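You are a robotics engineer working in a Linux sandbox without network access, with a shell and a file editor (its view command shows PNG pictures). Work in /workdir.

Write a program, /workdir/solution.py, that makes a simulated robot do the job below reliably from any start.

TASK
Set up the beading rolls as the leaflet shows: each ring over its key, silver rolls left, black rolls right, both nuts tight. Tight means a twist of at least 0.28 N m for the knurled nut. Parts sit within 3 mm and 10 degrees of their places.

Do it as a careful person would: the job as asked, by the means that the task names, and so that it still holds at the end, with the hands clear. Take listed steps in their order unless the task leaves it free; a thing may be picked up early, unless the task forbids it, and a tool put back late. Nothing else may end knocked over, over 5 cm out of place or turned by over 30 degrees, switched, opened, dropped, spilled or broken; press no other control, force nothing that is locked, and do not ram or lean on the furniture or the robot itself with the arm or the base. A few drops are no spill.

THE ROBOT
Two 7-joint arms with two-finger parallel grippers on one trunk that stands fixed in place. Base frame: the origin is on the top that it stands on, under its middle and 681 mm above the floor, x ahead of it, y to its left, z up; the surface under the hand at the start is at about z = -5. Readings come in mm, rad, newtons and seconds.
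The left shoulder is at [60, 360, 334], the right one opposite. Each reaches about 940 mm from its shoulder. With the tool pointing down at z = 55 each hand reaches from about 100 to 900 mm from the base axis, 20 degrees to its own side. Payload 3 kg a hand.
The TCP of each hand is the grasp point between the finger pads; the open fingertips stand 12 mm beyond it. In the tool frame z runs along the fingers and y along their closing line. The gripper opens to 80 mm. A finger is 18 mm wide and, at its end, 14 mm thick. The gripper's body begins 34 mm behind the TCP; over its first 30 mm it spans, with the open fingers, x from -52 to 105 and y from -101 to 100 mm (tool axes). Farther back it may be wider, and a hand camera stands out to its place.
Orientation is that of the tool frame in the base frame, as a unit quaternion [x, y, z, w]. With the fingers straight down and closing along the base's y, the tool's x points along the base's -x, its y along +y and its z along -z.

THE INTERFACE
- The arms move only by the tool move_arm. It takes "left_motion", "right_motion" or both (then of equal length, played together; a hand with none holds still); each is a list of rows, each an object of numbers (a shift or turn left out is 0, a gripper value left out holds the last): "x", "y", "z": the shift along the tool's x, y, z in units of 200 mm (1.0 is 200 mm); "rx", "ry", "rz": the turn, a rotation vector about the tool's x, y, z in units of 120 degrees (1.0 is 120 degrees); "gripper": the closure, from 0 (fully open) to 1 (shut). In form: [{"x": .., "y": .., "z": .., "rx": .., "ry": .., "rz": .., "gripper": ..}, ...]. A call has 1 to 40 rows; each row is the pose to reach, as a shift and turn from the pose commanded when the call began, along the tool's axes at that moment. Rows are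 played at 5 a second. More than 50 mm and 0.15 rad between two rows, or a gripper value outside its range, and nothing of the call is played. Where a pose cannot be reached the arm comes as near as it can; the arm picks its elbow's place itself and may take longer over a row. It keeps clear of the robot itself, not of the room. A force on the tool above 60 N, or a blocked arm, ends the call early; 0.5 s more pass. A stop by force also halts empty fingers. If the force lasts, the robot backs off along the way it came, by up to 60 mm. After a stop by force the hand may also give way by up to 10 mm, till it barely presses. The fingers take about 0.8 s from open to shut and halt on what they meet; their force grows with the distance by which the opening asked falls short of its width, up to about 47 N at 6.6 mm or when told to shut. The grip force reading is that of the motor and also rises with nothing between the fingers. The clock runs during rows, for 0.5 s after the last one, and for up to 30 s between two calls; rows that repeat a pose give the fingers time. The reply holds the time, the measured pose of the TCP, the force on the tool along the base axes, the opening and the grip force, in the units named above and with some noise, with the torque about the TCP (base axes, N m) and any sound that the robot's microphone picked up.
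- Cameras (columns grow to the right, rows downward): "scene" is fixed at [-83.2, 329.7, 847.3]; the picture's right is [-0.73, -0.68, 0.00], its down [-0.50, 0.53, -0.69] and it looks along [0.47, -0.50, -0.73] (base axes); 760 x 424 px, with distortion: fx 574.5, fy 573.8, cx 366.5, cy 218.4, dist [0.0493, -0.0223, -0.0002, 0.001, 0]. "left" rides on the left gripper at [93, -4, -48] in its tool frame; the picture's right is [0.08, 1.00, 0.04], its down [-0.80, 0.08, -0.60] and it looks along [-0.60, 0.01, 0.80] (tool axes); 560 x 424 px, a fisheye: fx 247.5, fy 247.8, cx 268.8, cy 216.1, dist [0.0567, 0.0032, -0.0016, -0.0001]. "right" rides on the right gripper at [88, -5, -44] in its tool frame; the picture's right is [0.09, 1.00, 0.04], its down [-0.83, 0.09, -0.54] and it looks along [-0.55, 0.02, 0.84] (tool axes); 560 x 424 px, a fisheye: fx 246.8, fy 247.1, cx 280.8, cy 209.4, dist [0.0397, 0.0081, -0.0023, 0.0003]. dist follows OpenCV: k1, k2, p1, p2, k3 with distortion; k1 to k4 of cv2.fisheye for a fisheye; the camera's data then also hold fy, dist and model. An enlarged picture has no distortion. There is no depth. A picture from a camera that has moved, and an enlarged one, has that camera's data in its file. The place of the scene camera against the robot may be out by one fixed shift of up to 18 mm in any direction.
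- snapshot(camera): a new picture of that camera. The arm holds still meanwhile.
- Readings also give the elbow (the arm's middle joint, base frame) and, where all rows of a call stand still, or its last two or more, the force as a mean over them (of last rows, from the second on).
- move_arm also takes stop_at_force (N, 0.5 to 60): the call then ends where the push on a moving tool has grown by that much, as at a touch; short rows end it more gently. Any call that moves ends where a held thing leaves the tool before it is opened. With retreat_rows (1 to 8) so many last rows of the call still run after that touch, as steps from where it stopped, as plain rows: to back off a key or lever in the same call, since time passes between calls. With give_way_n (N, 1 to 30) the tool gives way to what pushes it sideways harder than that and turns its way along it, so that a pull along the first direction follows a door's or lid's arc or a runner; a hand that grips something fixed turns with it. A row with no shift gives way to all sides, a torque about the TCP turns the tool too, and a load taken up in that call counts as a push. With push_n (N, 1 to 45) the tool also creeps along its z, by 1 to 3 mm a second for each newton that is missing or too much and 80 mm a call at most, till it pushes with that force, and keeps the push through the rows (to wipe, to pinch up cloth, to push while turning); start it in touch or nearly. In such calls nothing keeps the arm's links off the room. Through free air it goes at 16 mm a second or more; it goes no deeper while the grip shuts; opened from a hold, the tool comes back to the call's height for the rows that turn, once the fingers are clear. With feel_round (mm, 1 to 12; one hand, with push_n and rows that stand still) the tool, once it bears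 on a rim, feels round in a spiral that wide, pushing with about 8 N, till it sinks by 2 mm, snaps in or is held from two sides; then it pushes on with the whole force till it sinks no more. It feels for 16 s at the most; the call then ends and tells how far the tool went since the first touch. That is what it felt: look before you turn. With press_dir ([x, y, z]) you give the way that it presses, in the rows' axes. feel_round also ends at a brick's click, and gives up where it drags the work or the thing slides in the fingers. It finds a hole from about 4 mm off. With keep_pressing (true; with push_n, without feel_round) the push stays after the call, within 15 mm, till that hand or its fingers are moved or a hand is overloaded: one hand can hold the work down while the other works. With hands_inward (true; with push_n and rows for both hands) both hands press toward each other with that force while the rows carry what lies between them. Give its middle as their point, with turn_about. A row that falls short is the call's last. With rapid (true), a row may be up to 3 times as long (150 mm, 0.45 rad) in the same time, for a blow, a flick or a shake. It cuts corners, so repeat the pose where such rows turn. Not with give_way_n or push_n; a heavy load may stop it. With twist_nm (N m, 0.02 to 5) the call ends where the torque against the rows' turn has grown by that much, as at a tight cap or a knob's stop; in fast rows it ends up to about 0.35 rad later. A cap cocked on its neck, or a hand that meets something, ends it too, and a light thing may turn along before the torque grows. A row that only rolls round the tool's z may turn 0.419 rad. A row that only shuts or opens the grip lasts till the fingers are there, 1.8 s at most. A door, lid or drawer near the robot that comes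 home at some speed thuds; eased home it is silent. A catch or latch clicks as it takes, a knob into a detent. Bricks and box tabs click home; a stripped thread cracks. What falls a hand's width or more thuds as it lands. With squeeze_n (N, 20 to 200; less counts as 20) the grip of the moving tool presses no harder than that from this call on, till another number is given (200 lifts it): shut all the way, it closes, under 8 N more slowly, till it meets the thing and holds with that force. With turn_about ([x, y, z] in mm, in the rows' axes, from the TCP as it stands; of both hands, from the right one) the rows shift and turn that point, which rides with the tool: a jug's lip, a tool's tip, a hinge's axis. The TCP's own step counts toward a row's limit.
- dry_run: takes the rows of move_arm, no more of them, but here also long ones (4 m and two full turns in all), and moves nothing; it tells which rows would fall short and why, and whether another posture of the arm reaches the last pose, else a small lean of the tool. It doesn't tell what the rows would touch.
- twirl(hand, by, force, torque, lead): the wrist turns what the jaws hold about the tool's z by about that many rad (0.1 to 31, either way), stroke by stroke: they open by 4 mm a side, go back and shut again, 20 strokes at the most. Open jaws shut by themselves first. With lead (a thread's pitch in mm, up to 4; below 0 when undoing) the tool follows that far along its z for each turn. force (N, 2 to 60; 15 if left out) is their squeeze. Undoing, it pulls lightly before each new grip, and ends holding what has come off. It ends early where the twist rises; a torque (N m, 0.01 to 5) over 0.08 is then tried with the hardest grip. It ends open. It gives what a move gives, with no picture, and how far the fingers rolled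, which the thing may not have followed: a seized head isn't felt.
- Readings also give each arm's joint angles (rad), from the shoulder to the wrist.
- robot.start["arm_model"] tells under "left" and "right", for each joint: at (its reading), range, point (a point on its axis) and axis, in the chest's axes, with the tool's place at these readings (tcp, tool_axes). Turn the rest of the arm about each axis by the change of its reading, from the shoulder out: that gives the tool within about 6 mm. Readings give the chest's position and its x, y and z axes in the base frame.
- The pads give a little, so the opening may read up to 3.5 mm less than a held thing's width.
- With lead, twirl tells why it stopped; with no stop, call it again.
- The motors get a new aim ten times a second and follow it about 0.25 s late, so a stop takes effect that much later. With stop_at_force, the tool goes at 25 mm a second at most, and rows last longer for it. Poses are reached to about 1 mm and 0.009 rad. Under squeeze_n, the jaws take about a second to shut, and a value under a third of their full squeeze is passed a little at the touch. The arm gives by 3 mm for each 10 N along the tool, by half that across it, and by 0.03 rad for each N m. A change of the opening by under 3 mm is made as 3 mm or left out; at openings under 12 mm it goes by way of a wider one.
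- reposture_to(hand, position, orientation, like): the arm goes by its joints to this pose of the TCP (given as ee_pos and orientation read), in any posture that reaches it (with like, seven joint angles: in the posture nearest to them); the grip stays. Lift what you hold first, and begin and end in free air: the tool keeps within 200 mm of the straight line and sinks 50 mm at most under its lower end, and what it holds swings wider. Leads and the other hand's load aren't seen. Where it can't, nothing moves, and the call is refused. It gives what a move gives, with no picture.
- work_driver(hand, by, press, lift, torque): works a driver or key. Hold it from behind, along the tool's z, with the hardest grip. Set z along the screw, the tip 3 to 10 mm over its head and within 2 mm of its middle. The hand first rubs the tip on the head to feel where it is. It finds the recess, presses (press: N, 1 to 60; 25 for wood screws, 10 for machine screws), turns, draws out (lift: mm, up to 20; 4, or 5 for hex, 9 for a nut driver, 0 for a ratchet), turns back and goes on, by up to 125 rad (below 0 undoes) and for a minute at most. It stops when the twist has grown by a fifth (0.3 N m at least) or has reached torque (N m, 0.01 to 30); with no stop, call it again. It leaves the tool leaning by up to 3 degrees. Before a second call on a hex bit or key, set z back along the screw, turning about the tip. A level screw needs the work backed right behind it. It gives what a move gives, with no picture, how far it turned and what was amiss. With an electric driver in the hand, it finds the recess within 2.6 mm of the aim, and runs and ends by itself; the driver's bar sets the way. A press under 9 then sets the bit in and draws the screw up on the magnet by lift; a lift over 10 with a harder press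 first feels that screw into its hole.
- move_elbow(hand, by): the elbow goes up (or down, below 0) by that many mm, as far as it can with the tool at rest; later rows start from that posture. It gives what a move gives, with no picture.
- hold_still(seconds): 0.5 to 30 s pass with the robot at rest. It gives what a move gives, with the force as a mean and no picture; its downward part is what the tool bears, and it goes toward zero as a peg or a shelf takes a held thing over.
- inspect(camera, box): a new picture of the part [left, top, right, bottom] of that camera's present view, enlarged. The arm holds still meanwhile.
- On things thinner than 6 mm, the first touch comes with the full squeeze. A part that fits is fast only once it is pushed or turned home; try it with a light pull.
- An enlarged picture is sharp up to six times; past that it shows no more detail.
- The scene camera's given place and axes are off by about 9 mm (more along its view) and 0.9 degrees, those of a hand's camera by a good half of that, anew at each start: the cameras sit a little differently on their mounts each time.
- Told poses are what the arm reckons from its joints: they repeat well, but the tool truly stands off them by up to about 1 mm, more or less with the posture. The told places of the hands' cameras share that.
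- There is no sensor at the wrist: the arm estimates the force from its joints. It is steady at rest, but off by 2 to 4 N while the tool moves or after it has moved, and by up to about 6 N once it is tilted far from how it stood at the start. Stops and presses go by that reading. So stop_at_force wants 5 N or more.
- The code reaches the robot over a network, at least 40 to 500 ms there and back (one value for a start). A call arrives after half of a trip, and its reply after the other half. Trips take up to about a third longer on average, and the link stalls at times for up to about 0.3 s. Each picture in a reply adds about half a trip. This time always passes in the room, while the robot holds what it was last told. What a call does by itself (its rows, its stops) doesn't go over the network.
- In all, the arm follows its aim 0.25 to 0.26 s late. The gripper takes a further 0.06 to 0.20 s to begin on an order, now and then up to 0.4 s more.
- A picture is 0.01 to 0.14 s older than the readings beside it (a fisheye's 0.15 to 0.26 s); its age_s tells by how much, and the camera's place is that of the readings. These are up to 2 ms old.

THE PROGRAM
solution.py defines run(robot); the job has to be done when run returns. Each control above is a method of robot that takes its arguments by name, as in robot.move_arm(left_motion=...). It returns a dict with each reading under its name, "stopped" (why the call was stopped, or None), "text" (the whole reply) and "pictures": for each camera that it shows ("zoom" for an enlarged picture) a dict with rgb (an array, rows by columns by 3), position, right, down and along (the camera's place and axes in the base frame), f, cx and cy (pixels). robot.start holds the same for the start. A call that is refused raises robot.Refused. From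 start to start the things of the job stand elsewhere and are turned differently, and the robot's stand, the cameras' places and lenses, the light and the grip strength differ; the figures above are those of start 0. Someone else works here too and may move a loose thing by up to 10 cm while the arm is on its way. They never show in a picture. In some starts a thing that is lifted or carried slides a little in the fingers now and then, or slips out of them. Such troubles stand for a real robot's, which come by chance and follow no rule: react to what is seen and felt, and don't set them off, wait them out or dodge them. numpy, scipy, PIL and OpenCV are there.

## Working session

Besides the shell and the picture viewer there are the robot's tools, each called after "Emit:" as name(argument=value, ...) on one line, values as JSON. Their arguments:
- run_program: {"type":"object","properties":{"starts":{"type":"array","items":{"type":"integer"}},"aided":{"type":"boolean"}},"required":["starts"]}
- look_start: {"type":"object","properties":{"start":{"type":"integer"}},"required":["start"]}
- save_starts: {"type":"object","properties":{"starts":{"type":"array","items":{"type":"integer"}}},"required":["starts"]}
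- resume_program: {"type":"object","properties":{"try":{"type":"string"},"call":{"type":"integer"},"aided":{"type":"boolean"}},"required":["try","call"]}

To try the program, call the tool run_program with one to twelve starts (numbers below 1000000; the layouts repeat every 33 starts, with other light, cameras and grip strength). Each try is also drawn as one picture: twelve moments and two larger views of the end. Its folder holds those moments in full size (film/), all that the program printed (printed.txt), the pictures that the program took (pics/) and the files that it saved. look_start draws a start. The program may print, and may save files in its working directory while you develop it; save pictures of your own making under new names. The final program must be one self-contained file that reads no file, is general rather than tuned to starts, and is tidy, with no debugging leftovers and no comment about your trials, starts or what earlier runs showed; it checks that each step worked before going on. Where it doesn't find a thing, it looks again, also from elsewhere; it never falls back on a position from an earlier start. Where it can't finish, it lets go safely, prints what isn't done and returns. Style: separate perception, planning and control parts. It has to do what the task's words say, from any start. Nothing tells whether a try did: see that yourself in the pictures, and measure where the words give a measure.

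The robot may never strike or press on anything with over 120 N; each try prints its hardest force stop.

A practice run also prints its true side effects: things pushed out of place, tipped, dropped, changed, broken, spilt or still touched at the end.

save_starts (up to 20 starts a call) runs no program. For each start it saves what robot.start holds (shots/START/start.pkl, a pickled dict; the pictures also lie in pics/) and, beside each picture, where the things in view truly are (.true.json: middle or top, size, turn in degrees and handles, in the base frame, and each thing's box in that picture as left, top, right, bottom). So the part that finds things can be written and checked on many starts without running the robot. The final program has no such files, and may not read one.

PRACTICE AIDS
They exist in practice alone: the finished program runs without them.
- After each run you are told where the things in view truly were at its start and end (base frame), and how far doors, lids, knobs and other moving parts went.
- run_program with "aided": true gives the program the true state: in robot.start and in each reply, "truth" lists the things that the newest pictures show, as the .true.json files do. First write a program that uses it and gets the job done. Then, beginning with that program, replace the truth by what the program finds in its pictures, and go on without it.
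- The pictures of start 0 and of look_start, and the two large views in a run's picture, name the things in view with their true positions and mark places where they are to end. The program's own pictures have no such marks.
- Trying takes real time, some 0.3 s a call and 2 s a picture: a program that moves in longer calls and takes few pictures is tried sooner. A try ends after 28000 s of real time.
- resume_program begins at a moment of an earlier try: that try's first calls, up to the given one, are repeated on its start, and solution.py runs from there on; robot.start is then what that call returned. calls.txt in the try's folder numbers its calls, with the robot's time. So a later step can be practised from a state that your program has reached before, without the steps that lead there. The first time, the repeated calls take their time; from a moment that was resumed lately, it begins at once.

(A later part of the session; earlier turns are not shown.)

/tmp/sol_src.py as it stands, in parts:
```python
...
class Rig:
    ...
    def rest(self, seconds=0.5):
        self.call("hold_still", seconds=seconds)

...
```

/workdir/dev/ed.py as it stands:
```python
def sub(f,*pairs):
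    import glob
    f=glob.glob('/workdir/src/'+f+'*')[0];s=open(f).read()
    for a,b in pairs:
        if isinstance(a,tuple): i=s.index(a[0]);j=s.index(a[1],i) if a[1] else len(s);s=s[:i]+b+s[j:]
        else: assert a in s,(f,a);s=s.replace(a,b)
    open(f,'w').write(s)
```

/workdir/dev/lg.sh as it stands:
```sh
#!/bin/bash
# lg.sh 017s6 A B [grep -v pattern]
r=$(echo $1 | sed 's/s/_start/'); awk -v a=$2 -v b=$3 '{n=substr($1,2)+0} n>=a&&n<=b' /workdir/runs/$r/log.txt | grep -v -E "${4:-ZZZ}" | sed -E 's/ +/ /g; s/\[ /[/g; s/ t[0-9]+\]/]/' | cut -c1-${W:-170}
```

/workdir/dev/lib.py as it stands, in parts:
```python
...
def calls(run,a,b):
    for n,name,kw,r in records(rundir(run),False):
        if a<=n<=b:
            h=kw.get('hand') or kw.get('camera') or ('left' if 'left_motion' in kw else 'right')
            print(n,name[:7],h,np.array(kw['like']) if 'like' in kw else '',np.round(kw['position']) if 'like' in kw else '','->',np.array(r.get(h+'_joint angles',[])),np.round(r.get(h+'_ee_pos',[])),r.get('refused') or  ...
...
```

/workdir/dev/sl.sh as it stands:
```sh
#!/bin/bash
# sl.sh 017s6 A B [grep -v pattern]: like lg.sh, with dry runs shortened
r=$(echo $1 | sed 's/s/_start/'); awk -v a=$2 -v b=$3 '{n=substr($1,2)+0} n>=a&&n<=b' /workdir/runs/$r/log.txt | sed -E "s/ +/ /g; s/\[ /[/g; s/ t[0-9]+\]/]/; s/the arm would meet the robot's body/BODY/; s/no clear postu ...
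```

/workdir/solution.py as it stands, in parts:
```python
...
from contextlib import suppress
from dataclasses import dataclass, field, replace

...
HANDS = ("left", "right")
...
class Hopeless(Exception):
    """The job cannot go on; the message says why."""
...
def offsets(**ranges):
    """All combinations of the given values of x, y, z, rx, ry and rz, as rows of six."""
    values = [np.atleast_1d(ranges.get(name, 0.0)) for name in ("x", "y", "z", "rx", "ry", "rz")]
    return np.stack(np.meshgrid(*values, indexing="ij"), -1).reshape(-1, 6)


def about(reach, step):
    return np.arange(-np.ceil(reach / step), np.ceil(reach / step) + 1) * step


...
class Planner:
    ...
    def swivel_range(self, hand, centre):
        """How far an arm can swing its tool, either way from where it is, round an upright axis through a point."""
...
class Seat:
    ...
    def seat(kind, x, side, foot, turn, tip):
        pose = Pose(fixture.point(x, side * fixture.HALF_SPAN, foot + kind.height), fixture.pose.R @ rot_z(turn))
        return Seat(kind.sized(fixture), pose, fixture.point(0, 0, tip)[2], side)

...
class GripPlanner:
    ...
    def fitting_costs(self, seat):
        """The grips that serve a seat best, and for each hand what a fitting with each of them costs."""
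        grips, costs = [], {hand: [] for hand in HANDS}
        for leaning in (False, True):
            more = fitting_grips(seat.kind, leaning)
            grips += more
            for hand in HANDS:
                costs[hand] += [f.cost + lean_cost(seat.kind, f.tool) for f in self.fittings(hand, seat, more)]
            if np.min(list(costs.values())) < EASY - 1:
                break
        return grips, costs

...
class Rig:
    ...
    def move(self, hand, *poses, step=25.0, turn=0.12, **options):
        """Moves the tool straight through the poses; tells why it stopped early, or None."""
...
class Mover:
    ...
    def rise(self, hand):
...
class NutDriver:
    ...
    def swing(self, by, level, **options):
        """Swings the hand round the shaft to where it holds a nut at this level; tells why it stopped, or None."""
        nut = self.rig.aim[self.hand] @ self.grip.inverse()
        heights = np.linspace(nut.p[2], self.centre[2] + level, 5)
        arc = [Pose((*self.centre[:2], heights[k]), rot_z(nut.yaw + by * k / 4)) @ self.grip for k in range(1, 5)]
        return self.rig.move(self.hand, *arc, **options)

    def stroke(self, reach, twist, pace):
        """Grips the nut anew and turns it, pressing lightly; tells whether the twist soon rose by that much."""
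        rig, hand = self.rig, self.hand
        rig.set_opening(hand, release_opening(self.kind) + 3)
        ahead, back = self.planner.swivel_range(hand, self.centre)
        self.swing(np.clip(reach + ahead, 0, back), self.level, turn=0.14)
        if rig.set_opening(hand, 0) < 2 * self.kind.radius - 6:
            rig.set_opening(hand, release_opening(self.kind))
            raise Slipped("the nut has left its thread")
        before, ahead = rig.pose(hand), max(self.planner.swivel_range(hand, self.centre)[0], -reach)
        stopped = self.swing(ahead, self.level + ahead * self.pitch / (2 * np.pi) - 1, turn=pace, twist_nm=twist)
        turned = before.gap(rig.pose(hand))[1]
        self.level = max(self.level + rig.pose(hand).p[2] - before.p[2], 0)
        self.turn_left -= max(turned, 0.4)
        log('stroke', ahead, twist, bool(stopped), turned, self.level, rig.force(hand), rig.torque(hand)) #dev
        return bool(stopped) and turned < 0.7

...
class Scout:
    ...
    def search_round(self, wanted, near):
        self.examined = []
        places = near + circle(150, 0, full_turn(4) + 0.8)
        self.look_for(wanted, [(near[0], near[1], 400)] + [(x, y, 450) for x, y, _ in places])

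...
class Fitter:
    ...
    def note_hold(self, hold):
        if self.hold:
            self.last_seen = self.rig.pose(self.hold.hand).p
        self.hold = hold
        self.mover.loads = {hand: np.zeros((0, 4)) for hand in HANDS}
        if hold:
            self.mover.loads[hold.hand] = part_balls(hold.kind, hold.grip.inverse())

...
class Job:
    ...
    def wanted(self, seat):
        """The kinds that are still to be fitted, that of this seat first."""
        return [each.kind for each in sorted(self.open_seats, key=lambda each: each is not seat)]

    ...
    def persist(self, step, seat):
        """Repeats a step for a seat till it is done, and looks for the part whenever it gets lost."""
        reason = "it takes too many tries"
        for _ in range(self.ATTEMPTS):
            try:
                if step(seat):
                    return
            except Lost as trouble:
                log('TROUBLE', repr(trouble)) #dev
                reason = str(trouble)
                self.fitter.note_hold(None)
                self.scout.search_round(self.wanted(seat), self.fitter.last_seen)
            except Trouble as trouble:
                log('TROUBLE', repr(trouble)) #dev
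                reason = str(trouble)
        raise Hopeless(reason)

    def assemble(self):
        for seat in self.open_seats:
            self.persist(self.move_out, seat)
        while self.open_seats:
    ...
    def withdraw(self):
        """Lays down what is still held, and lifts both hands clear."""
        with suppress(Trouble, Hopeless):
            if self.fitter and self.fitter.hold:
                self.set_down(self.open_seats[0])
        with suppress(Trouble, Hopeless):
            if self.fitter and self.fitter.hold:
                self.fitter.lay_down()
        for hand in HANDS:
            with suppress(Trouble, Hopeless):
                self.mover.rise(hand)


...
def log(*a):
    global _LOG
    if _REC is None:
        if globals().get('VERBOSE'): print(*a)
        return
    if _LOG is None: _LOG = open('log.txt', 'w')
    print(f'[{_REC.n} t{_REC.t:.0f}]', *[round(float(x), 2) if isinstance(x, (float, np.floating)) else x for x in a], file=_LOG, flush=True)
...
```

View /workdir/view/m.png

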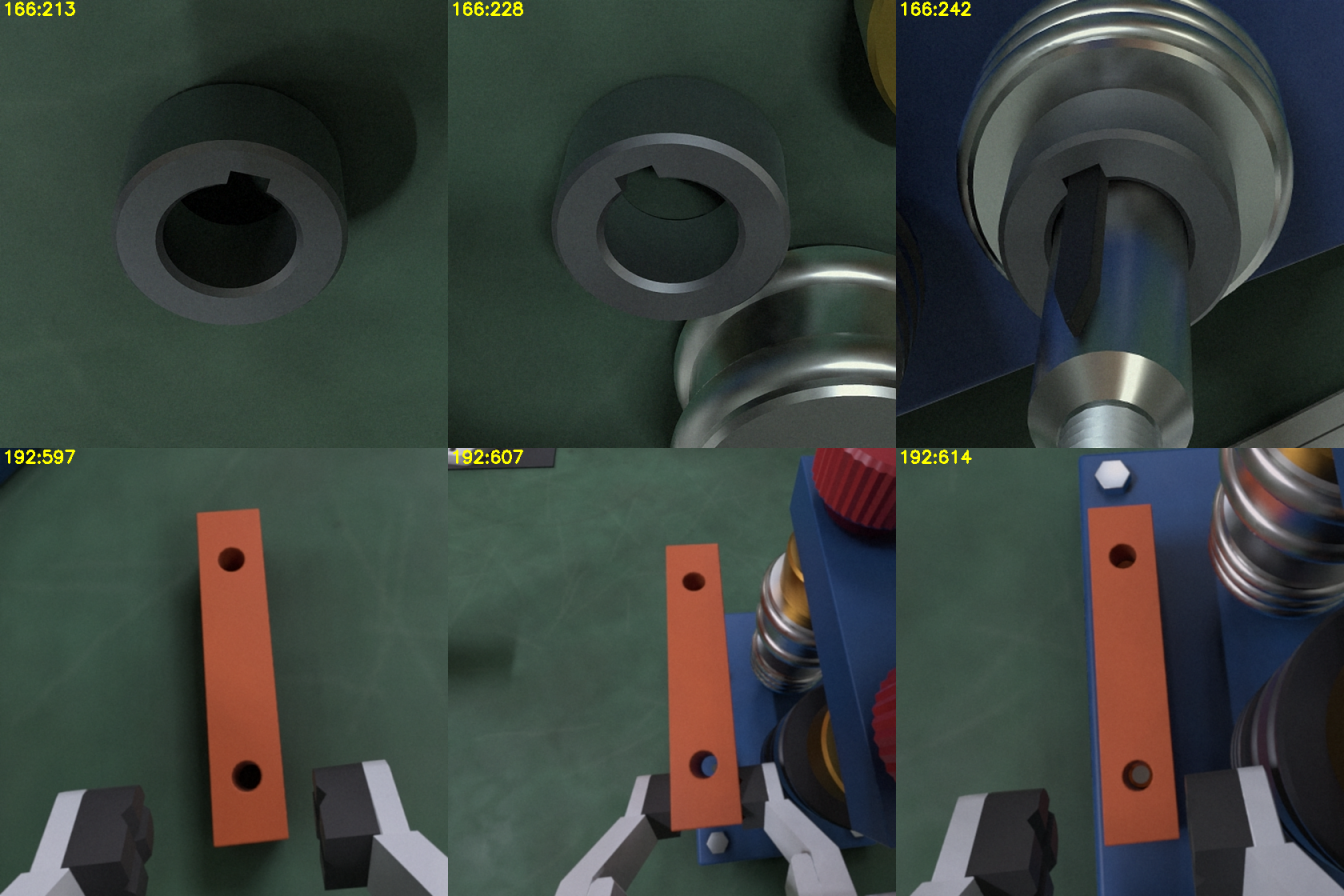

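```bash
cd /workdir; cat > /tmp/e.py <<'E'
exec(open('/workdir/dev/ed.py').read())
sub('70',('''"""Lays down what is still held, and lifts both hands clear."""''','''"""Lays down what is still held, lifts both hands clear and parks the arms."""'''),
('''        for hand in HANDS:
            with suppress(Trouble, Hopeless):
                self.mover.rise(hand)
''','''        for move, hand in itertools.product((self.mover.rise, self.mover.park), HANDS):
            with suppress(Trouble, Hopeless):
                move(hand)
'''))
E
python3 /tmp/e.py; cat dev/build.py; python3 dev/build.py final; cat > dev/unused.py <<'E'
import ast,collections,builtins,re
s=open('/workdir/solution.py').read();t=ast.parse(s)
use=collections.Counter();defs=[]
for n in ast.walk(t):
    if isinstance(n,ast.Name) and isinstance(n.ctx,ast.Load): use[n.id]+=1
    if isinstance(n,ast.Attribute) and isinstance(n.ctx,ast.Load): use['.'+n.attr]+=1
    if isinstance(n,(ast.FunctionDef,ast.ClassDef)): defs.append((n.name,n.lineno,'def'))
    if isinstance(n,ast.Name) and isinstance(n.ctx,ast.Store): defs.append((n.id,n.lineno,'var'))
    if isinstance(n,ast.Attribute) and isinstance(n.ctx,ast.Store): defs.append((n.attr,n.lineno,'attr'))
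    if isinstance(n,ast.alias): defs.append((n.asname or n.name,0,'imp'))
print('unused',[(d,l) for d,l,k in defs if not d.startswith('_') and not (use[d] if k=='imp' else use['.'+d] if k=='attr' else use[d] or use['.'+d])])
args={a.arg for a in ast.walk(t) if isinstance(a,ast.arg)}|{h.name for h in ast.walk(t) if isinstance(h,ast.ExceptHandler)}
print('undefined',[u for u in use if u[0]!='.' and u not in {d for d,_,k in defs if k!='attr'}|args|set(dir(builtins))])
for f in ast.walk(t):
    if isinstance(f,ast.FunctionDef):
        L={n.id for n in ast.walk(f) if isinstance(n,ast.Name) and isinstance(n.ctx,ast.Load)}
        S={n.id for n in ast.walk(f) if isinstance(n,ast.Name) and isinstance(n.ctx,ast.Store)}|{a.arg for a in f.args.args}
        if S-L-{'_','self'}: print('local',f.name,f.lineno,S-L-{'_','self'})
print('lines',s.count('\n'),'longest',max(map(len,s.split('\n'))),'over 120:',sum(len(l)>120 for l in s.split('\n')))
E
python3 dev/unused.py; grep -nE "#" solution.py | grep -v "=====" | cut -c1-150; grep -nEi "log\(|open\(|pickle|truth|print\(|run [0-9]|start [0-9]|trial" solution.py | cut -c1-150
```

```text
import glob,sys
def source(final=False,extra=None):
    out=''
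    for f in sorted(glob.glob('/workdir/src/*.py')):
        if final and f.endswith('_dev.py'): continue
        for l in open(f):
            if final and l.rstrip().endswith('#dev'): continue
            out+=l
    if extra: out+='\n'+open(extra).read()
    return out.rstrip()+'\n'
if __name__=='__main__':
    a=sys.argv[1] if len(sys.argv)>1 else None
    s=source(a=='final',a if a and a!='final' else None);compile(s,'solution.py','exec')
    open('/workdir/solution.py','w').write(s);print('built',s.count('\n'),'lines')
built 3037 lines
unused [('run', 3029), ('field', 0), ('on_plane', 334)]
undefined []
lines 3037 longest 135 over 120: 45
45:# Geometry
260:# Perception: cameras
263:SIGHT_RISE = 15 * DEG  # the middle of the view that the fingers leave free lies this far off the optical axis
351:# Perception: colours and edges
560:# Perception: the base with its shafts, and the calibration of the hand cameras
741:# Perception: the loose parts
1050:# Perception: close-ups of a part on the bench, in the hand and in its seat
1053:CLEAR_FIT = 0.3  # a close fit with less quality than this has not found the part
1139:# Perception: a part that has fallen over
1152:    SHARPNESS = 1.6  # pixels per mm
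1235:# Perception: what stands in the way
1375:# Planning: room for the arms, and their postures
1394:KEPT_CLEAR = 101.0  # the robot keeps its hands this far from the axis of each pedestal
1558:# Planning: ways through the room
1561:ALOFT = 430.0  # with the tool this high an arm is over all things and may change its posture freely
1725:# Planning: seats, grips and places to set a part down
1732:PALM_DEPTH = 30.0  # how far past the TCP a shaft may reach toward the palm
1734:EASY = 4.5  # a way to do a step that costs less than this needs no search for a better one
2139:# Control
2381:    TIGHT, FIRM = 0.36, 0.6  # N m
2451:# The job: looking round
2621:# The job: handling the parts
2896:# The job: the leaflet's steps
356:    return np.diff(np.log(np.asarray(rgb, np.float32) + 6), axis=-1)
463:        shade = cv2.GaussianBlur(np.log(view.rgb.astype(np.float32) + 12), (0, 0), blur)
542:    def residuals(trial, matches):
543:        apart = misses(matches, guess + trial * doubt)
544:        return np.concatenate([miss * match[3] * match[4] for miss, match in zip(apart, matches)] + [0.5 * trial])
698:    def unpack(trial):
699:        change = trial * doubt
705:    def misses(trial):
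706:        model, arm_errors = unpack(trial)
711:    best = least_squares(lambda trial: np.r_[misses(trial).ravel() / 0.3, trial], np.zeros(len(doubt)),
893:    trials = np.einsum("nij,mkj->nmki", from_rotvec(changes[:, 3:] @ axes.T) @ pose.R, outline)
894:    trials[:, :, 0] += (pose.p + changes[:, :3] @ axes.T)[:, None]
895:    return trials
905:    trials, view = nudged_outlines(outline, pose, changes, axes), edge_sets[-1].view
906:    scores = sum(mean_support(edges, trials) for edges in edge_sets)
907:    pixels = view.project(trials[:, :, 0])
936:        shade = np.log(view.sample(view.rgb, view.project(notches)).mean((1, 2)) + 12)
1200:                trial = nudged(pose, step * change, np.eye(3))
1201:                if (cover := self.cover(bodies, trial)) > best:
1202:                    best, pose = cover, trial
3034:        print("The roll set is assembled.")
3036:        print("Not done:", ", ".join(seat.name for seat in job.open_seats), "-", trouble)
```

```bash
cd /workdir; grep -n "on_plane" -B2 -A7 src/20_camera.py; grep -n "on_plane" dev/*.py exp/*.py | head -3; awk 'length>130{print NR": "$0}' solution.py; python3 - <<'E'
import re
s=open('/workdir/solution.py').read().split('\n')
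# blank-line counts before top-level things
for i,l in enumerate(s):
    if re.match(r'(def |class |@|# ====)',l) and not re.match(r'@|#',s[i-1]):
        k=0
        while s[i-1-k]=='':k+=1
        if k!=2: print(i+1,k,l[:40])
E
sed -n 40,262p solution.py
```

```text
74-        return unit(np.concatenate([flat, np.ones(flat.shape[:-1] + (1,))], -1)) @ self.pose.R.T
75-
76:    def on_plane(self, pixels, z):
77-        rays, eye = self.rays(pixels), self.pose.p
78-        return eye + rays * ((z - eye[2]) / np.minimum(rays[..., 2], -1e-3))[..., None]
79-
80-    def pixels_per_mm(self, point):
81-        return self.lens.focal[0] / max(self.pose.local(point)[2], 1.0)
82-
83-    def sample(self, image, pixels):
786:             top = np.array([(1, 1, 0), (-1, 1, 0), (-1, -1, 0), (1, -1, 0)]) * [self.half_length + margin, self.radius + margin, 0]
1190:             hit, missed, beyond = (np.vdot(area, np.maximum(sign * weight, 0)) for area, sign in ((mask, 1), (mask, -1), (fringe, 1)))
1210:             searches += [offsets(x=about(2, 1), z=about(5, 1), ry=about(4, 1) / size), offsets(y=about(2, 1), rx=about(0.2, 0.05))]
1637:         inner += self.random.normal(0, spread, inner.shape) * self.random.uniform(0, 1, (count, 2, 1)) * [1, 1, 0, 0.002, 0.002, 0.004]
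44 1 # ======================================
48 1 def unit(v):
354 1 def chroma(rgb):
744 1 @dataclass(frozen=True)
1142 1 def lies(kind):
1234 1 # ======================================
1238 1 class Room:
1374 1 # ======================================
1557 3 # ======================================
2138 0 # ======================================
2142 1 class Rig:
2280 3 class Mover:
2378 3 class NutDriver:
2450 1 # ======================================
2454 1 def eyes_on(target, bearing, lean):
2624 1 @dataclass
2899 1 class Job:

def other_hand(hand):
    return HANDS[hand == "left"]

# ======================================================================================
# Geometry
# ======================================================================================

def unit(v):
    v = np.asarray(v, float)
    return v / np.maximum(np.linalg.norm(v, axis=-1, keepdims=True), 1e-12)


def wrap(angle, period=2 * np.pi):
    return (angle + period / 2) % period - period / 2


def rot_y(angle):
    c, s = np.cos(angle), np.sin(angle)
    m = np.zeros(np.shape(angle) + (3, 3))
    m[..., 0, 0], m[..., 0, 2], m[..., 2, 0], m[..., 2, 2], m[..., 1, 1] = c, s, -s, c, 1
    return m


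def rot_z(angle):
    c, s = np.cos(angle), np.sin(angle)
    m = np.zeros(np.shape(angle) + (3, 3))
    m[..., 0, 0], m[..., 0, 1], m[..., 1, 0], m[..., 1, 1], m[..., 2, 2] = c, -s, s, c, 1
    return m


def from_rotvec(v):
    return Rotation.from_rotvec(np.reshape(v, (-1, 3))).as_matrix().reshape(np.shape(v) + (3,))


def to_rotvec(m):
    return Rotation.from_matrix(m).as_rotvec()


def tool_axes(yaw, pitch=0.0):
    """Fingers down, camera facing along `yaw`; a positive pitch swings the camera over the fingers."""
    return rot_z(yaw) @ rot_y(np.pi + pitch)


class Pose:
    """A frame: its origin p and its axes, the columns of R."""

    def __init__(self, p=(0, 0, 0), R=None):
        self.p = np.array(p, float)
        self.R = np.eye(3) if R is None else np.array(R, float)

    def __matmul__(self, other):
        return Pose(self.p + self.R @ other.p, self.R @ other.R)

    def inverse(self):
        return Pose(-self.R.T @ self.p, self.R.T)

    def apply(self, points):
        return np.asarray(points, float) @ self.R.T + self.p

    def local(self, points):
        return (np.asarray(points, float) - self.p) @ self.R

    def shifted(self, by):
        return Pose(self.p + by, self.R)

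    def raised(self, by):
        return Pose(self.p + by * UP, self.R)

    def toward(self, other, share):
        turn = from_rotvec(share * to_rotvec(self.R.T @ other.R))
        return Pose(self.p + share * (other.p - self.p), self.R @ turn)

    def gap(self, other):
        """The distance and the angle to another pose."""
        return np.linalg.norm(other.p - self.p), np.linalg.norm(to_rotvec(self.R.T @ other.R))

    @property
    def yaw(self):
        return np.arctan2(self.R[1, 0], self.R[0, 0])

    @property
    def tilt(self):
        return np.arccos(np.clip(self.R[2, 2], -1, 1))


def circle(radius, z, angles):
    return np.stack([radius * np.cos(angles), radius * np.sin(angles), np.full(len(angles), float(z))], -1)


def segment(a, b, count, trim=0.0):
    return np.array(a, float) + np.linspace(trim, 1 - trim, count)[:, None] * np.subtract(b, a)


class Arm:
    """Kinematics of one arm. Its joints turn about z, y, z, y, z, y, z; postures may come in batches."""

    UPPER = np.array([82.5, 0.0, 316.0])
    FORE = np.array([-82.5, 0.0, 384.0])
    WRIST = np.array([-88.0, 0.0, 207.0])
    LEAST_BEND = 0.65

    def __init__(self, model, chest):
        self.shoulder = np.array(model["point"][0]) + [0, 0, chest[2]]
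        side = np.sign(model["axis"][0][2])
        self.sense = np.array([side, 1, side, 1, side, 1, side])
        self.low, self.high = np.array(model["range"]).T
        self.low[3] = max(self.low[3], self.LEAST_BEND)

    def chain(self, q):
        """The axes of the seven links, and the places of the elbow, the wrist and the TCP."""
        q = np.asarray(q, float) * self.sense
        axes = [rot_z(q[..., 0])]
        for i in range(1, 7):
            axes.append(axes[-1] @ (rot_y if i % 2 else rot_z)(q[..., i]))
        elbow = self.shoulder + axes[2] @ self.UPPER
        wrist = elbow + axes[3] @ self.FORE
        return axes, elbow, wrist, wrist + axes[5] @ self.WRIST

    def pose(self, q):
        axes, _, _, tcp = self.chain(q)
        return Pose(tcp, axes[6])

    def slack(self, q):
        """How far the joint that is nearest to an end of its range is from it."""
        return np.minimum(q - self.low, self.high - q).min(-1)

    def postures(self, p, R, samples=72):
        """Postures that reach the poses (p, R), each with the index of the pose that it reaches."""
        last = np.linspace(self.low[6], self.high[6], samples) * self.sense[6]
        hand = R[:, None] @ rot_z(-last)
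        span = p[:, None] - hand @ self.WRIST - self.shoulder
        upper, fore = np.linalg.norm(self.UPPER), np.linalg.norm(self.FORE)
        cos_bend = ((span ** 2).sum(-1) - upper ** 2 - fore ** 2) / (2 * upper * fore)
        straight = np.arctan2(self.UPPER[0], self.UPPER[2]) - np.arctan2(self.FORE[0], self.FORE[2])
        bend = straight + np.arccos(np.clip(cos_bend, -1, 1))
        in_fore = rot_y(-bend) @ self.UPPER + self.FORE
        in_hand = np.einsum("nkij,nki->nkj", hand, span)
        sin_roll = -in_hand[..., 1] / in_fore[..., 0]
        index, k = np.nonzero((np.abs(cos_bend) < 0.985) & (np.abs(sin_roll) < 1))
        hand, bend, in_fore, in_hand = hand[index, k], bend[index, k], in_fore[index, k], in_hand[index, k]
        first_roll = np.arcsin(sin_roll[index, k])
        found = []
        for roll in (first_roll, wrap(np.pi - first_roll)):
            flex = np.arctan2(in_fore[:, 0] * np.cos(roll), in_fore[:, 2]) - np.arctan2(in_hand[:, 0], in_hand[:, 2])
            flex = wrap(flex - 1.3) + 1.3
            m = hand @ rot_y(-flex) @ rot_z(-roll) @ rot_y(-bend)
            for s in (1, -1):
                found.append(np.stack([np.arctan2(s * m[:, 1, 2], s * m[:, 0, 2]),
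                                       s * np.arccos(np.clip(m[:, 2, 2], -1, 1)),
                                       np.arctan2(s * m[:, 2, 1], -s * m[:, 2, 0]),
                                       bend, roll, flex, last[k]], -1) * self.sense)
        q, index = np.concatenate(found), np.tile(index, 4)
        inside = self.slack(q) > 0.03
        return q[inside], index[inside]

    def follow(self, q, p, R, rounds=3):
        """The postures in which short straight moves from q to the poses (p, R) end."""
        for _ in range(rounds):
            axes, elbow, wrist, tcp = self.chain(q)
            pivots = [self.shoulder] * 3 + [elbow, wrist, wrist, tcp]
            spin = np.stack([axes[i][..., 1 if i % 2 else 2] for i in range(7)], -2)
            lever = np.stack([tcp - pivot for pivot in pivots], -2) / 1000
            rates = np.concatenate([np.cross(spin, lever), spin], -1)
            error = np.concatenate([(p - tcp) / 1000, to_rotvec(R @ np.swapaxes(axes[6], -1, -2))], -1)
            normal = np.swapaxes(rates, -1, -2) @ rates + 1e-5 * np.eye(6)
            q = q + self.sense * (rates @ np.linalg.solve(normal, error[..., None]))[..., 0]
        return q

    def trace(self, q, p, R):
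        """The postures through which each of q goes along its row of the poses (p, R), the first being where it is."""
        postures = [q]
        for i in range(1, p.shape[1]):
            postures.append(self.follow(postures[-1], p[:, i], R[:, i], rounds=2))
        return np.stack(postures, 1)

    def strain(self, q):
        """A cost that is low for a plain elbow-up posture with all joints well inside their ranges."""
        room = np.maximum(np.minimum(q - self.low, self.high - q), 0)
        twist = 0.35 * q[..., 2] ** 2 + 0.25 * q[..., 4] ** 2 + 0.1 * q[..., 0] ** 2
        flipped_wrist = 20 * np.maximum(np.abs(q[..., 4]) - 1.6, 0) * (q[..., 5] < 0.3)
        return twist + flipped_wrist + 3 * np.exp(-room / 0.12).sum(-1)


@dataclass
class Solid:
    """An upright prism from the bench up to `top`: a rectangle of half sides `half`, grown by `radius`."""
    centre: tuple
    top: float
    radius: float = 0.0
    half: tuple = (0.0, 0.0)
    yaw: float = 0.0

    @property
    def reach(self):
        return np.hypot(*self.half) + self.radius

    def distance_in_plan(self, points):
        flat = np.abs((points[..., :2] - self.centre[:2]) @ rot_z(self.yaw)[:2, :2]) - self.half
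        outside = np.maximum(flat, 0)
        return np.hypot(outside[..., 0], outside[..., 1]) + np.minimum(flat.max(-1), 0) - self.radius

    def distance(self, points):
        across, above = self.distance_in_plan(points), points[..., 2] - self.top
        return np.hypot(np.maximum(across, 0), np.maximum(above, 0)) + np.minimum(np.maximum(across, above), 0)


def pedestal_solids(shoulder):
    x, y, z = shoulder
    return [Solid((x, y), z, 60), Solid((x - 43, y), 60, 40, (75, 50)), Solid((x - 30, y), 140, 55, (38, 12))]


def mount_solid(shoulder):
    return Solid((shoulder[0] - 23, shoulder[1]), 0, 0, (108, 105))


MAST_SOLIDS = [Solid((0, 0), 70, 52), Solid((0, 0), 150, 42, (28, 0)), Solid((-25, 0), 900, 30, (25, 8))]


# ======================================================================================
# Perception: cameras
# ======================================================================================
```

```bash
cd /workdir; cp solution.py /tmp/before.py; cat > /tmp/e.py <<'E'
exec(open('/workdir/dev/ed.py').read())
sub('00',('dataclass, field, replace','dataclass, replace'))
sub('20',(('    def on_plane','    def pixels_per_mm'),''))
sub('26',('''top = np.array([(1, 1, 0), (-1, 1, 0), (-1, -1, 0), (1, -1, 0)]) * [self.half_length + margin, self.radius + margin, 0]''',
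'''top = (np.array([(1, 1, 0), (-1, 1, 0), (-1, -1, 0), (1, -1, 0)])
                   * [self.half_length + margin, self.radius + margin, 0])'''))
sub('29',('''np.maximum(sign * weight, 0)) for area, sign in''','''np.maximum(sign * weight, 0))
                                   for area, sign in'''),
('''ry=about(4, 1) / size), offsets(y=''','''ry=about(4, 1) / size),
                         offsets(y='''))
sub('42',('''inner += self.random.normal(0, spread, inner.shape) * self.random.uniform(0, 1, (count, 2, 1)) * [1, 1, 0, 0.002, 0.002, 0.004]''',
'''inner += (self.random.normal(0, spread, inner.shape) * self.random.uniform(0, 1, (count, 2, 1))
                  * [1, 1, 0, 0.002, 0.002, 0.004])'''))
f='/workdir/dev/build.py';s=open(f).read()
s=s.replace("import glob,sys","import glob,re,sys").replace("    if extra:","    out=re.sub(r'\\n+(# =+\\n# .*\\n# =+\\n)\\n*',r'\\n\\n\\n\\1\\n',re.sub(r'\\n{4,}','\\n\\n\\n',out))\n    if extra:")
open(f,'w').write(s)
E
python3 /tmp/e.py; python3 dev/build.py final; python3 dev/unused.py; python3 - <<'E'
import ast,difflib
a,b=(ast.unparse(ast.parse(open(f).read())).split('\n') for f in('/tmp/before.py','/workdir/solution.py'))
print('\n'.join(l[:120] for l in difflib.unified_diff(a,b,n=0,lineterm='')))
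E
sed -n 215,220p runs/042_start166/calls.txt | cut -c1-220; grep -n twirl runs/042_start166/calls.txt | cut -c1-260; sed -n 262,560p solution.py | grep -nE '"""' | cut -c1-140 | head -5
```

```text
built 3040 lines
unused [('run', 3032)]
undefined []
lines 3040 longest 130 over 120: 41
--- 
+++ 
@@ -8 +8 @@
-from dataclasses import dataclass, field, replace
+from dataclasses import dataclass, replace
@@ -293,4 +292,0 @@
-    def on_plane(self, pixels, z):
-        rays, eye = (self.rays(pixels), self.pose.p)
-        return eye + rays * ((z - eye[2]) / np.minimum(rays[..., 2], -0.001))[..., None]
-
215 387.7 s move_arm
216 389.4 s move_arm
217 389.8 s dry_run
218 394.0 s move_arm
219 395.6 s move_arm
220 395.9 s dry_run
487:487 988.4 s twirl
488:488 1053.1 s twirl
489:489 1078.7 s twirl
519:519 1198.5 s twirl
520:520 1263.5 s twirl
521:521 1287.8 s twirl
7:    """Maps between pixels and directions in a camera's own frame (pinhole or fisheye)."""
35:    """A hand's camera: how it is told to sit on the tool, and the correction that calibration finds."""
49:    """One enlarged picture of a hand's camera, with the place it was taken from."""
78:        """The values of an image of this view's size at these pixels; zero outside it."""
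91:    """Colour without brightness: the logarithms of green over red and of blue over green."""
```

```bash
cd /workdir; cat src/20_camera.py src/22_image.py src/24_fixture.py src/26_parts.py src/28_closeup.py src/29_fallen.py src/42_router.py > /tmp/rest.py; python3 - <<'E'
import ast
for n in ast.walk(ast.parse(open('/tmp/rest.py').read())):
    if isinstance(n,(ast.FunctionDef,ast.ClassDef)) and ast.get_docstring(n): print(n.name+':',' '.join(ast.get_docstring(n).split()))
E
```

```text
Lens: Maps between pixels and directions in a camera's own frame (pinhole or fisheye).
HandCamera: A hand's camera: how it is told to sit on the tool, and the correction that calibration finds.
View: One enlarged picture of a hand's camera, with the place it was taken from.
chroma: Colour without brightness: the logarithms of green over red and of blue over green.
Palette: Sorts pixels by colour, with white and the mat's green as they look in this light.
open_pixels: An image that is 1 where the view is not blocked by the hand's fingers.
paint_hull: Fills the outline of a convex body in an image that is `scale` times as large as the view.
ring_kernel: A filter that averages over a ring, its radii in pixels.
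hidden_by_fingers: Which points a finger of the camera's own hand hides.
Edges: The edges of one view, to be compared with outlines: arrays of points and tangents, (..., 2, 3).
fit_outline: Adjusts the numbers `guess`, each good to about `doubt`, till outline_of(numbers, view) lies on edges. Returns the numbers and, for each view, how well each visible point is borne out (NaN if hidden).
Fixture: The bolted base. Its frame lies on the plate's top, with x away from the robot; the keys face -x. The kit comes in several sizes: `scale` multiplies its nominal widths and `stretch` its heights.
find_plate: A first guess of the base: the one wide blue patch at about the plate's height.
sight_bolts: The pixels at which bolt heads show as islands in the blue, by landmark index.
sight_landmarks: The pixels at which the landmarks' outlines show, by landmark index.
adjust_bundle: Fits the base, and the corrections of the cameras, to the sightings. Returns it with the misses in pixels.
calibrate: Measures the base from views of it and corrects the cameras that took them; None if it shows too poorly.
Kind: What a part looks like. Its flat top face reaches from `bore` to `face`, with a chamfer beyond both. Round parts have one bore; bars have two, `half_span` from their middle. A nut stands on a `collar`, which has these shares of its radius and its height.
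offsets: All combinations of the given values of x, y, z, rx, ry and rz, as rows of six.
likely_poses: Out of the poses nudged by `changes` along `axes`, distinct ones that lay an outline on edges, best first.
fit_pose: Refines a pose along those `axes` that have a doubt. Returns it with the outline's support in each view.
turn_to_keyway: The ring's pose turned to where its face is broken by the keyway, and how clearly that place stands out.
plainness: From 0 to 1: how free of circular edges a roll's wide face is, unlike that of a lid or a cup.
locate: Fits a part that stands upright within `reach` of a pose, its top within about `rise` of that height.
PartFinder: Finds the parts that stand on the bench in a set of views.
CloseUp: A near view, with its edges at three widths, in which parts are fitted to a fraction of a millimetre.
lies: The ways in which a part can rest on a flat top, upright first.
Silhouettes: Near views of one thing from several sides, to which a part is fitted however it lies.
pose_numbers: A tool pose as place, lean from the vertical and yaw, so that it can be turned either way round.
leg_lengths: The lengths between corners, a turn counting as 250 mm for each rad.
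Way: Straight tool moves through four corners (pose numbers), and the posture in which they end.
Router: Finds ways of straight tool moves near the bench, and joint routes between postures aloft.
sample: The values of an image of this view's size at these pixels; zero outside it.
share: An image that tells, from 0 to 1, how much each pixel has a colour.
mean_share: How much of a colour shows at these points, as a mean over the views that see them.
strength: How strongly the colour changes along the normals, in units of the picture's grain.
support: From 0 to 1: how well edges bear out each point of an outline.
best_shift: The shift in the picture, up to `reach` pixels, that lays an outline best on edges, and its support.
nearest: For each point of an outline the best edge within `reach` pixels: its place, normal and weight.
landmarks: The four bolt heads, the two pin tops, the two shoulders and the two shaft tops.
landmark_outline: The circle round a landmark other than a bolt, as far as it shows from `eye`.
shaft_hides: Which points lie behind a bare shaft as seen from `eye`.
family: Kinds that differ in their height alone share a family.
from_afar: The kind as it shows where the two edges of a chamfer blur into one.
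hull: Points round the part, this far outside it.
bodies: The corners of the convex pieces that the part is made of.
rim_outline: The outer edge of the top face. A part's frame lies on that face, x toward the keyway or along the bar.
chamfer_outline: The lower edges of the chamfers, as far as they are turned toward `eye`.
seen_outline: The edges that show from an eye anywhere round the part.
face_share: The middle value of a colour image over the top face.
clear_views: The best few views that show the kind's colour at a pose, with mat round it.
spots: Each kind with the places where a patch of its colour and size shows at the height of its top.
find: All that looks like a part of these kinds within the ranges, the clearest first.
with_keyway: The part turned to its keyway, if it has one; the clearer that shows, the better the fit counts.
standing: The part that stands upright within `reach` of a pose.
held: The part in the fingers, which may have slid and swung between them since it had this grip.
seated: The part that sits on its shaft or pins, at about the height of its seat.
tip_shift: How far the flat tip of a shaft or pin shows beside where it was thought, if it shows clearly.
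weight: An image that is 1 where the thing shows, -1 where it is not, and 0 where that cannot be told.
likeness: From 0 to 1: how well the thing fills the part's outline and keeps within it.
climb: Nudges a pose, by ever smaller steps, as long as it covers the thing better.
sharpen: Moves a part from where its colour shows onto its edges, as metal mirrors the mat. The pose is its middle's.
fit: The part as it rests on the bench; or else on or against something, if that fits clearly better.
best_way: The best of several ways from q that is free and ends in a posture that costs less than `limit`.
is_foreseeable: Whether the elbow takes the same course in finer steps from slightly different postures.
scattered: Ways from starts to ends with two corners at random between them.
ways_to: Ways from the posture q, with the tool at `start`, to a tool pose; the plainest first.
ways_up: Ways from the posture q, with the tool at `start`, to any pose aloft; the plainest first.
step_clear: A tool pose near `start` that is higher or leaves the arm more room.
route_aloft: Postures to go through, joints moving evenly between them, to get to `goal`; None if none are found. Paths grow from both ends toward postures at random, ever farther off the direct way, till two of them meet.
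nearly_straight: Splits a joint move till the tool keeps near a straight line in each piece, as reposture_to wants.
```

```bash
cd /workdir; cat > /tmp/e.py <<'E'
exec(open('/workdir/dev/ed.py').read())
sub('70',(('            except Lost as trouble:','        raise Hopeless(reason)'),'''            except Trouble as trouble:
                log('TROUBLE', repr(trouble)) #dev
                reason = str(trouble)
                print(f"The {seat.name} needs another try: {reason}.")
                if isinstance(trouble, Lost):
                    self.fitter.note_hold(None)
                    self.scout.search_round(self.wanted(seat), self.fitter.last_seen)
'''))
E
python3 /tmp/e.py; python3 dev/build.py final; python3 dev/unused.py; tail -58 solution.py; for r in runs/042_*; do echo $r $(grep -E "twirl \{|stroke -?[0-9.]+ 0.6 " $r/log.txt | sed -E "s/.*twirl \{'stopped': '([^']{0,48}).*/[\1]/; s/.*stroke \S+ 0.6 (\w+) (\S+) .* (\S+) *\]$/firm:\1,turn \2,Tz \3;/"); done
```

```text
built 3040 lines
unused [('run', 3032)]
undefined []
lines 3040 longest 130 over 120: 41
    def move_out(self, seat):
        """One try at moving a part that the stacks would hem in before its turn; tells whether there is none."""
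        stacks = [Part(each.kind, each.pose) for each in itertools.takewhile(lambda each: each is not seat, self.open_seats)]
        near = [part for part in self.room.loose if self.scout.fixture.plate.distance_in_plan(part.pose.p) < 150]
        for part in (part for part in near if part.kind == seat.kind and not (part.fallen or part.set_down)):
            if not self.fitter.hold and self.grips.gets_hemmed_in(part, stacks):
                self.fitter.pick(part, self.grips.fetch(part), for_seat=False)
        if not self.fitter.hold:
            return True
        self.set_down(seat)
        return False

    def persist(self, step, seat):
        """Repeats a step for a seat till it is done, and looks for the part whenever it gets lost."""
        reason = "it takes too many tries"
        for _ in range(self.ATTEMPTS):
            try:
                if step(seat):
                    return
            except Trouble as trouble:
                reason = str(trouble)
                print(f"The {seat.name} needs another try: {reason}.")
                if isinstance(trouble, Lost):
                    self.fitter.note_hold(None)
                    self.scout.search_round(self.wanted(seat), self.fitter.last_seen)
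        raise Hopeless(reason)

    def assemble(self):
        for seat in self.open_seats:
            self.persist(self.move_out, seat)
        while self.open_seats:
            seat = self.open_seats[0]
            self.persist(self.fill, seat)
            self.room.mounted.append(Part(seat.kind, seat.pose))
            self.open_seats.pop(0)

    def withdraw(self):
        """Lays down what is still held, lifts both hands clear and parks the arms."""
        with suppress(Trouble, Hopeless):
            if self.fitter and self.fitter.hold:
                self.set_down(self.open_seats[0])
        with suppress(Trouble, Hopeless):
            if self.fitter and self.fitter.hold:
                self.fitter.lay_down()
        for move, hand in itertools.product((self.mover.rise, self.mover.park), HANDS):
            with suppress(Trouble, Hopeless):
                move(hand)


def run(robot):
    job = Job(robot)
    try:
        job.prepare()
        job.assemble()
        print("The roll set is assembled.")
    except (Hopeless, Trouble) as trouble:
        print("Not done:", ", ".join(seat.name for seat in job.open_seats), "-", trouble)
    job.withdraw()
runs/042_start165 [370 t756] twirl {'fingers rolled': 18.151, 'strokes': 7} [371 t821] twirl {'fingers rolled': 15.708, 'strokes': 6} [the twist at the wrist rose to the torque asked ] firm:True,turn 0.05,Tz 0.03; [412 t1021] twirl {'fingers rolled': 18.326, 'strokes': 7} [413 t1086] twirl {'fingers rolled': 15.708, 'strokes': 6} [the twist at the wrist rose to the torque asked ] firm:True,turn 0.02,Tz 0.;
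runs/042_start166 [487 t988] twirl {'fingers rolled': 18.5, 'strokes': 7} [488 t1053] twirl {'fingers rolled': 15.533, 'strokes': 6} [the twist at the wrist rose to the torque asked ] firm:True,turn 0.02,Tz -0.1; [519 t1198] twirl {'fingers rolled': 19.024, 'strokes': 7} [520 t1264] twirl {'fingers rolled': 15.708, 'strokes': 6} [the twist at the wrist rose to the torque asked ] firm:False,turn 0.0,Tz -0.01;
runs/042_start171 [372 t682] twirl {'fingers rolled': 18.5, 'strokes': 7} [373 t751] twirl {'fingers rolled': 16.406, 'strokes': 6} [the twist at the wrist rose to the torque asked ] firm:True,turn 0.03,Tz 0.07; [405 t896] twirl {'fingers rolled': 18.675, 'strokes': 7} [406 t964] twirl {'fingers rolled': 15.708, 'strokes': 6} [the twist at the wrist rose to the torque asked ] firm:True,turn 0.2,Tz 0.42;
runs/042_start189 firm:True,turn 0.06,Tz 0.03; firm:True,turn 0.47,Tz -0.19;
runs/042_start191 [366 t747] twirl {'fingers rolled': 17.977, 'strokes': 7} [367 t811] twirl {'fingers rolled': 15.882, 'strokes': 6} [the twist at the wrist rose to the torque asked ] firm:False,turn 0.69,Tz 0.71; [395 t998] twirl {'fingers rolled': 19.199, 'strokes': 7} [396 t1064] twirl {'fingers rolled': 15.708, 'strokes': 6} [397 t1127] twirl {'fingers rolled': 11.606, 'strokes': 6} [the twist at the wrist rose to the torque asked ] firm:True,turn 0.51,Tz -0.01;
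runs/042_start192 [364 t730] twirl {'fingers rolled': 19.373, 'strokes': 7} [365 t798] twirl {'fingers rolled': 15.708, 'strokes': 6} [the twist at the wrist rose to the torque asked ] firm:True,turn 0.0,Tz -0.2; [390 t947] twirl {'fingers rolled': 18.326, 'strokes': 7} [391 t1016] twirl {'fingers rolled': 15.708, 'strokes': 6} [the twist at the wrist rose to the torque asked ] firm:True,turn 0.21,Tz -0.29;
runs/042_start194 [456 t975] twirl {'fingers rolled': 18.675, 'strokes': 7} [the twist at the wrist rose to the torque asked ] firm:False,turn 0.68,Tz 0.54; [484 t1176] twirl {'fingers rolled': 17.104, 'strokes': 6} [the twist at the wrist rose to the torque asked ] firm:False,turn 0.69,Tz 0.37;
runs/042_start197 [469 t898] twirl {'fingers rolled': 18.5, 'strokes': 7} [470 t962] twirl {'fingers rolled': 15.708, 'strokes': 6} [the twist at the wrist rose to the torque asked ] firm:True,turn 0.21,Tz 0.11; [522 t1193] twirl {'fingers rolled': 16.232, 'strokes': 6} [523 t1257] twirl {'fingers rolled': 15.708, 'strokes': 6} [the twist at the wrist rose to the torque asked ] firm:True,turn 0.03,Tz 0.09;
```

```bash
cd /workdir; W=200 dev/sl.sh 042s166 510 530 "dry_run"; grep -n "def swivel_range" -A22 src/40_planner.py; python3 - <<'E'
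exec(open('/workdir/dev/lib.py').read())
calls('042_start166',518,526)
E
for r in runs/03[568]_* runs/04[012]_*; do grep -hE "stroke \S+ 0.6 False 0\.[0-3]" $r/log.txt | sed "s|^|$r|" | cut -c1-100; done
```

```text
[510] way right 16 [[366, -509, 85], [366, -509, 102], [373, -471, 248], [382, -424, 440]] off 0.02 [-0.07 -0.74 -0.1 2.46 -0.07 1.42 0.22]
[511] hop right 1 0.01 [-0.51 -1. 0.54 2.47 0.45 1.6 -1.25]
[513] way right 9 [[350, -261, 440], [350, -261, 440], [342, -266, 254], [341, -266, 234]] off 0.0 [-0.42 -0.93 0.85 2.92 0.75 1.09 -1.31]
[515] held [0.35 0.01 0.38] [-0.15 0.24 -0. ] q 0.69
[515] tip [-0.03 -0.26 0. ] 0.66
[517] move_arm  row 11 (right hand): the force on the tool changed by as much as was asked'}
[518] move_arm  row 3 (right hand): it sank and bears again, or is held from two sides', 'the right tool went since the first touch': [0.0, 0.0, -0.5]}
[518] nut on tip [0.12 -0.39 10.66] [5.3 -0.9 -6.4] [-0.42 -0.82 0.91 2.96 0.81 0.93 -1.33]
[519] twirl {'fingers rolled': 19.024, 'strokes': 7}
[519] twirl [-0. 0.22 4.96] [-1. 1.2 -2. ] 55.2
[520] twirl {'fingers rolled': 15.708, 'strokes': 6}
[520] twirl [-0. 0.42 -0.14] [-1.1 -1. -0.7] 55.2
[521] twirl {'stopped': 'the twist at the wrist rose to the torque asked for', 'fingers rolled': 0.716, 'strokes': 2}
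[521] twirl [-0.1 -0.08 -0.64] [0.3 0.3 -2.2] 55.2
[525] stroke 0.0 0.6 False 0.0 0.0 [0. 0.6 2. ] [-0.07 0.58 -0.01]
[529] SEATED right knurled nut [-0.01 -0.35 0.31] q 0.7
[529] === SEAT rim guide cpu 168.15
[529] approach right [424.73 194.93 28.32] cost 0.24 [0.86 0.66 0.15 1.75 -0.13 0.74 -2.21]
147:    def swivel_range(self, hand, centre):
148-        """How far an arm can swing its tool, either way from where it is, round an upright axis through a point."""
149-        arm, limits = self.arms[hand], []
150-        tool = Pose(centre).inverse() @ arm.pose(self.joints_of(hand))
151-        for step in (-0.05, 0.05):
152-            q, turn = self.joints_of(hand), 0.0
153-            while abs(turn) < 2.4:
154-                pose = Pose(centre, rot_z(turn + step)) @ tool
155-                q, before = arm.follow(q, pose.p, pose.R), q
156-                if (arm.slack(q) < min(0.12, arm.slack(before)) or np.abs(q - before).max() > 0.15
157-                        or self.arm_gap(hand, q) < 6 or self.tool_gap(hand, pose.p, pose.R, HAND_BALLS) < 6):
158-                    break
159-                turn += step
160-            limits.append(turn)
161-        return limits
162-
163-    def look_postures(self, hand, mount, eyes, target, balls, yaws=None):
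164-        """Postures, best first with their costs, that put the camera at one of `eyes`, facing `target`."""
165-        yaws = np.arange(-180, 180, 20) * DEG if yaws is None else yaws
166-        sight = mount.R @ [0, -np.sin(SIGHT_RISE), np.cos(SIGHT_RISE)]
167-        upright = tool_axes(np.asarray(yaws), np.arctan2(-sight[0], sight[2]))
168-        p, R = [], []
169-        for eye in eyes:
518 move_ar right   -> [-0.42 -0.82  0.91  2.96  0.81  0.93 -1.33] [ 341. -266.  198.] stopped in row 3 (right hand): it sank and bears again, or is held from two sides; the com
519 twirl right   -> [-0.32 -0.72  0.81  2.98  0.69  0.83  2.07] [ 341. -267.  193.] 
520 twirl right   -> [-0.31 -0.69  0.8   2.99  0.7   0.8   2.08] [ 341. -266.  188.] 
521 twirl right   -> [ 0.27 -0.55  0.06  3.03  0.06  0.65 -0.79] [ 341. -267.  187.] the twist at the wrist rose to the torque asked for
522 move_ar right   -> [ 0.27 -0.55  0.06  3.03  0.06  0.65 -0.79] [ 341. -267.  187.] 
523 move_ar right   -> [ 0.39 -0.55 -0.09  3.03 -0.08  0.65 -1.4 ] [ 342. -266.  188.] 
524 move_ar right   -> [ 0.39 -0.55 -0.09  3.03 -0.08  0.65 -1.4 ] [ 341. -266.  188.] 
525 move_ar right   -> [ 0.39 -0.55 -0.09  3.03 -0.08  0.66 -1.4 ] [ 341. -266.  188.] 
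526 move_ar right   -> [ 0.39 -0.54 -0.09  3.03 -0.08  0.65 -1.4 ] [ 341. -266.  186.] 
runs/036_start65[447 t1082] stroke 0.0 0.6 False 0.0 0 [ 0.3 -2.6  3. ] [ 0.8  -0.13  0.18]
runs/036_start74[387 t849] stroke 0.0 0.6 False 0.0 0.0 [-1.7  3.2  2.8] [0.04 0.23 0.23]
runs/038_start100[454 t1219] stroke 0.0 0.6 False 0.0 0.0 [-1.1 -2.9 -0.5] [ 0.2  -0.04  0.12]
runs/042_start166[525 t1295] stroke 0.0 0.6 False 0.0 0.0 [0.  0.6 2. ] [-0.07  0.58 -0.01]
```

```bash
cd /workdir; cat > /tmp/e.py <<'E'
exec(open('/workdir/dev/ed.py').read())
sub('56',('''        self.swing(np.clip(reach + ahead, 0, back), self.level, turn=0.14)
''','''        back = np.clip(reach + ahead, 0, back)
        self.swing(back, self.level, turn=0.14)
'''),('max(self.planner.swivel_range(hand, self.centre)[0], -reach)','np.clip(self.planner.swivel_range(hand, self.centre)[0], -reach, -back)'))
E
python3 /tmp/e.py; python3 dev/build.py final; python3 dev/unused.py; md5sum solution.py; cp solution.py dev/final_a.py
```

```text
built 3041 lines
unused [('run', 3033)]
undefined []
lines 3041 longest 130 over 120: 41
88ceab2d103d278e812f418353c72dc7  solution.py
```

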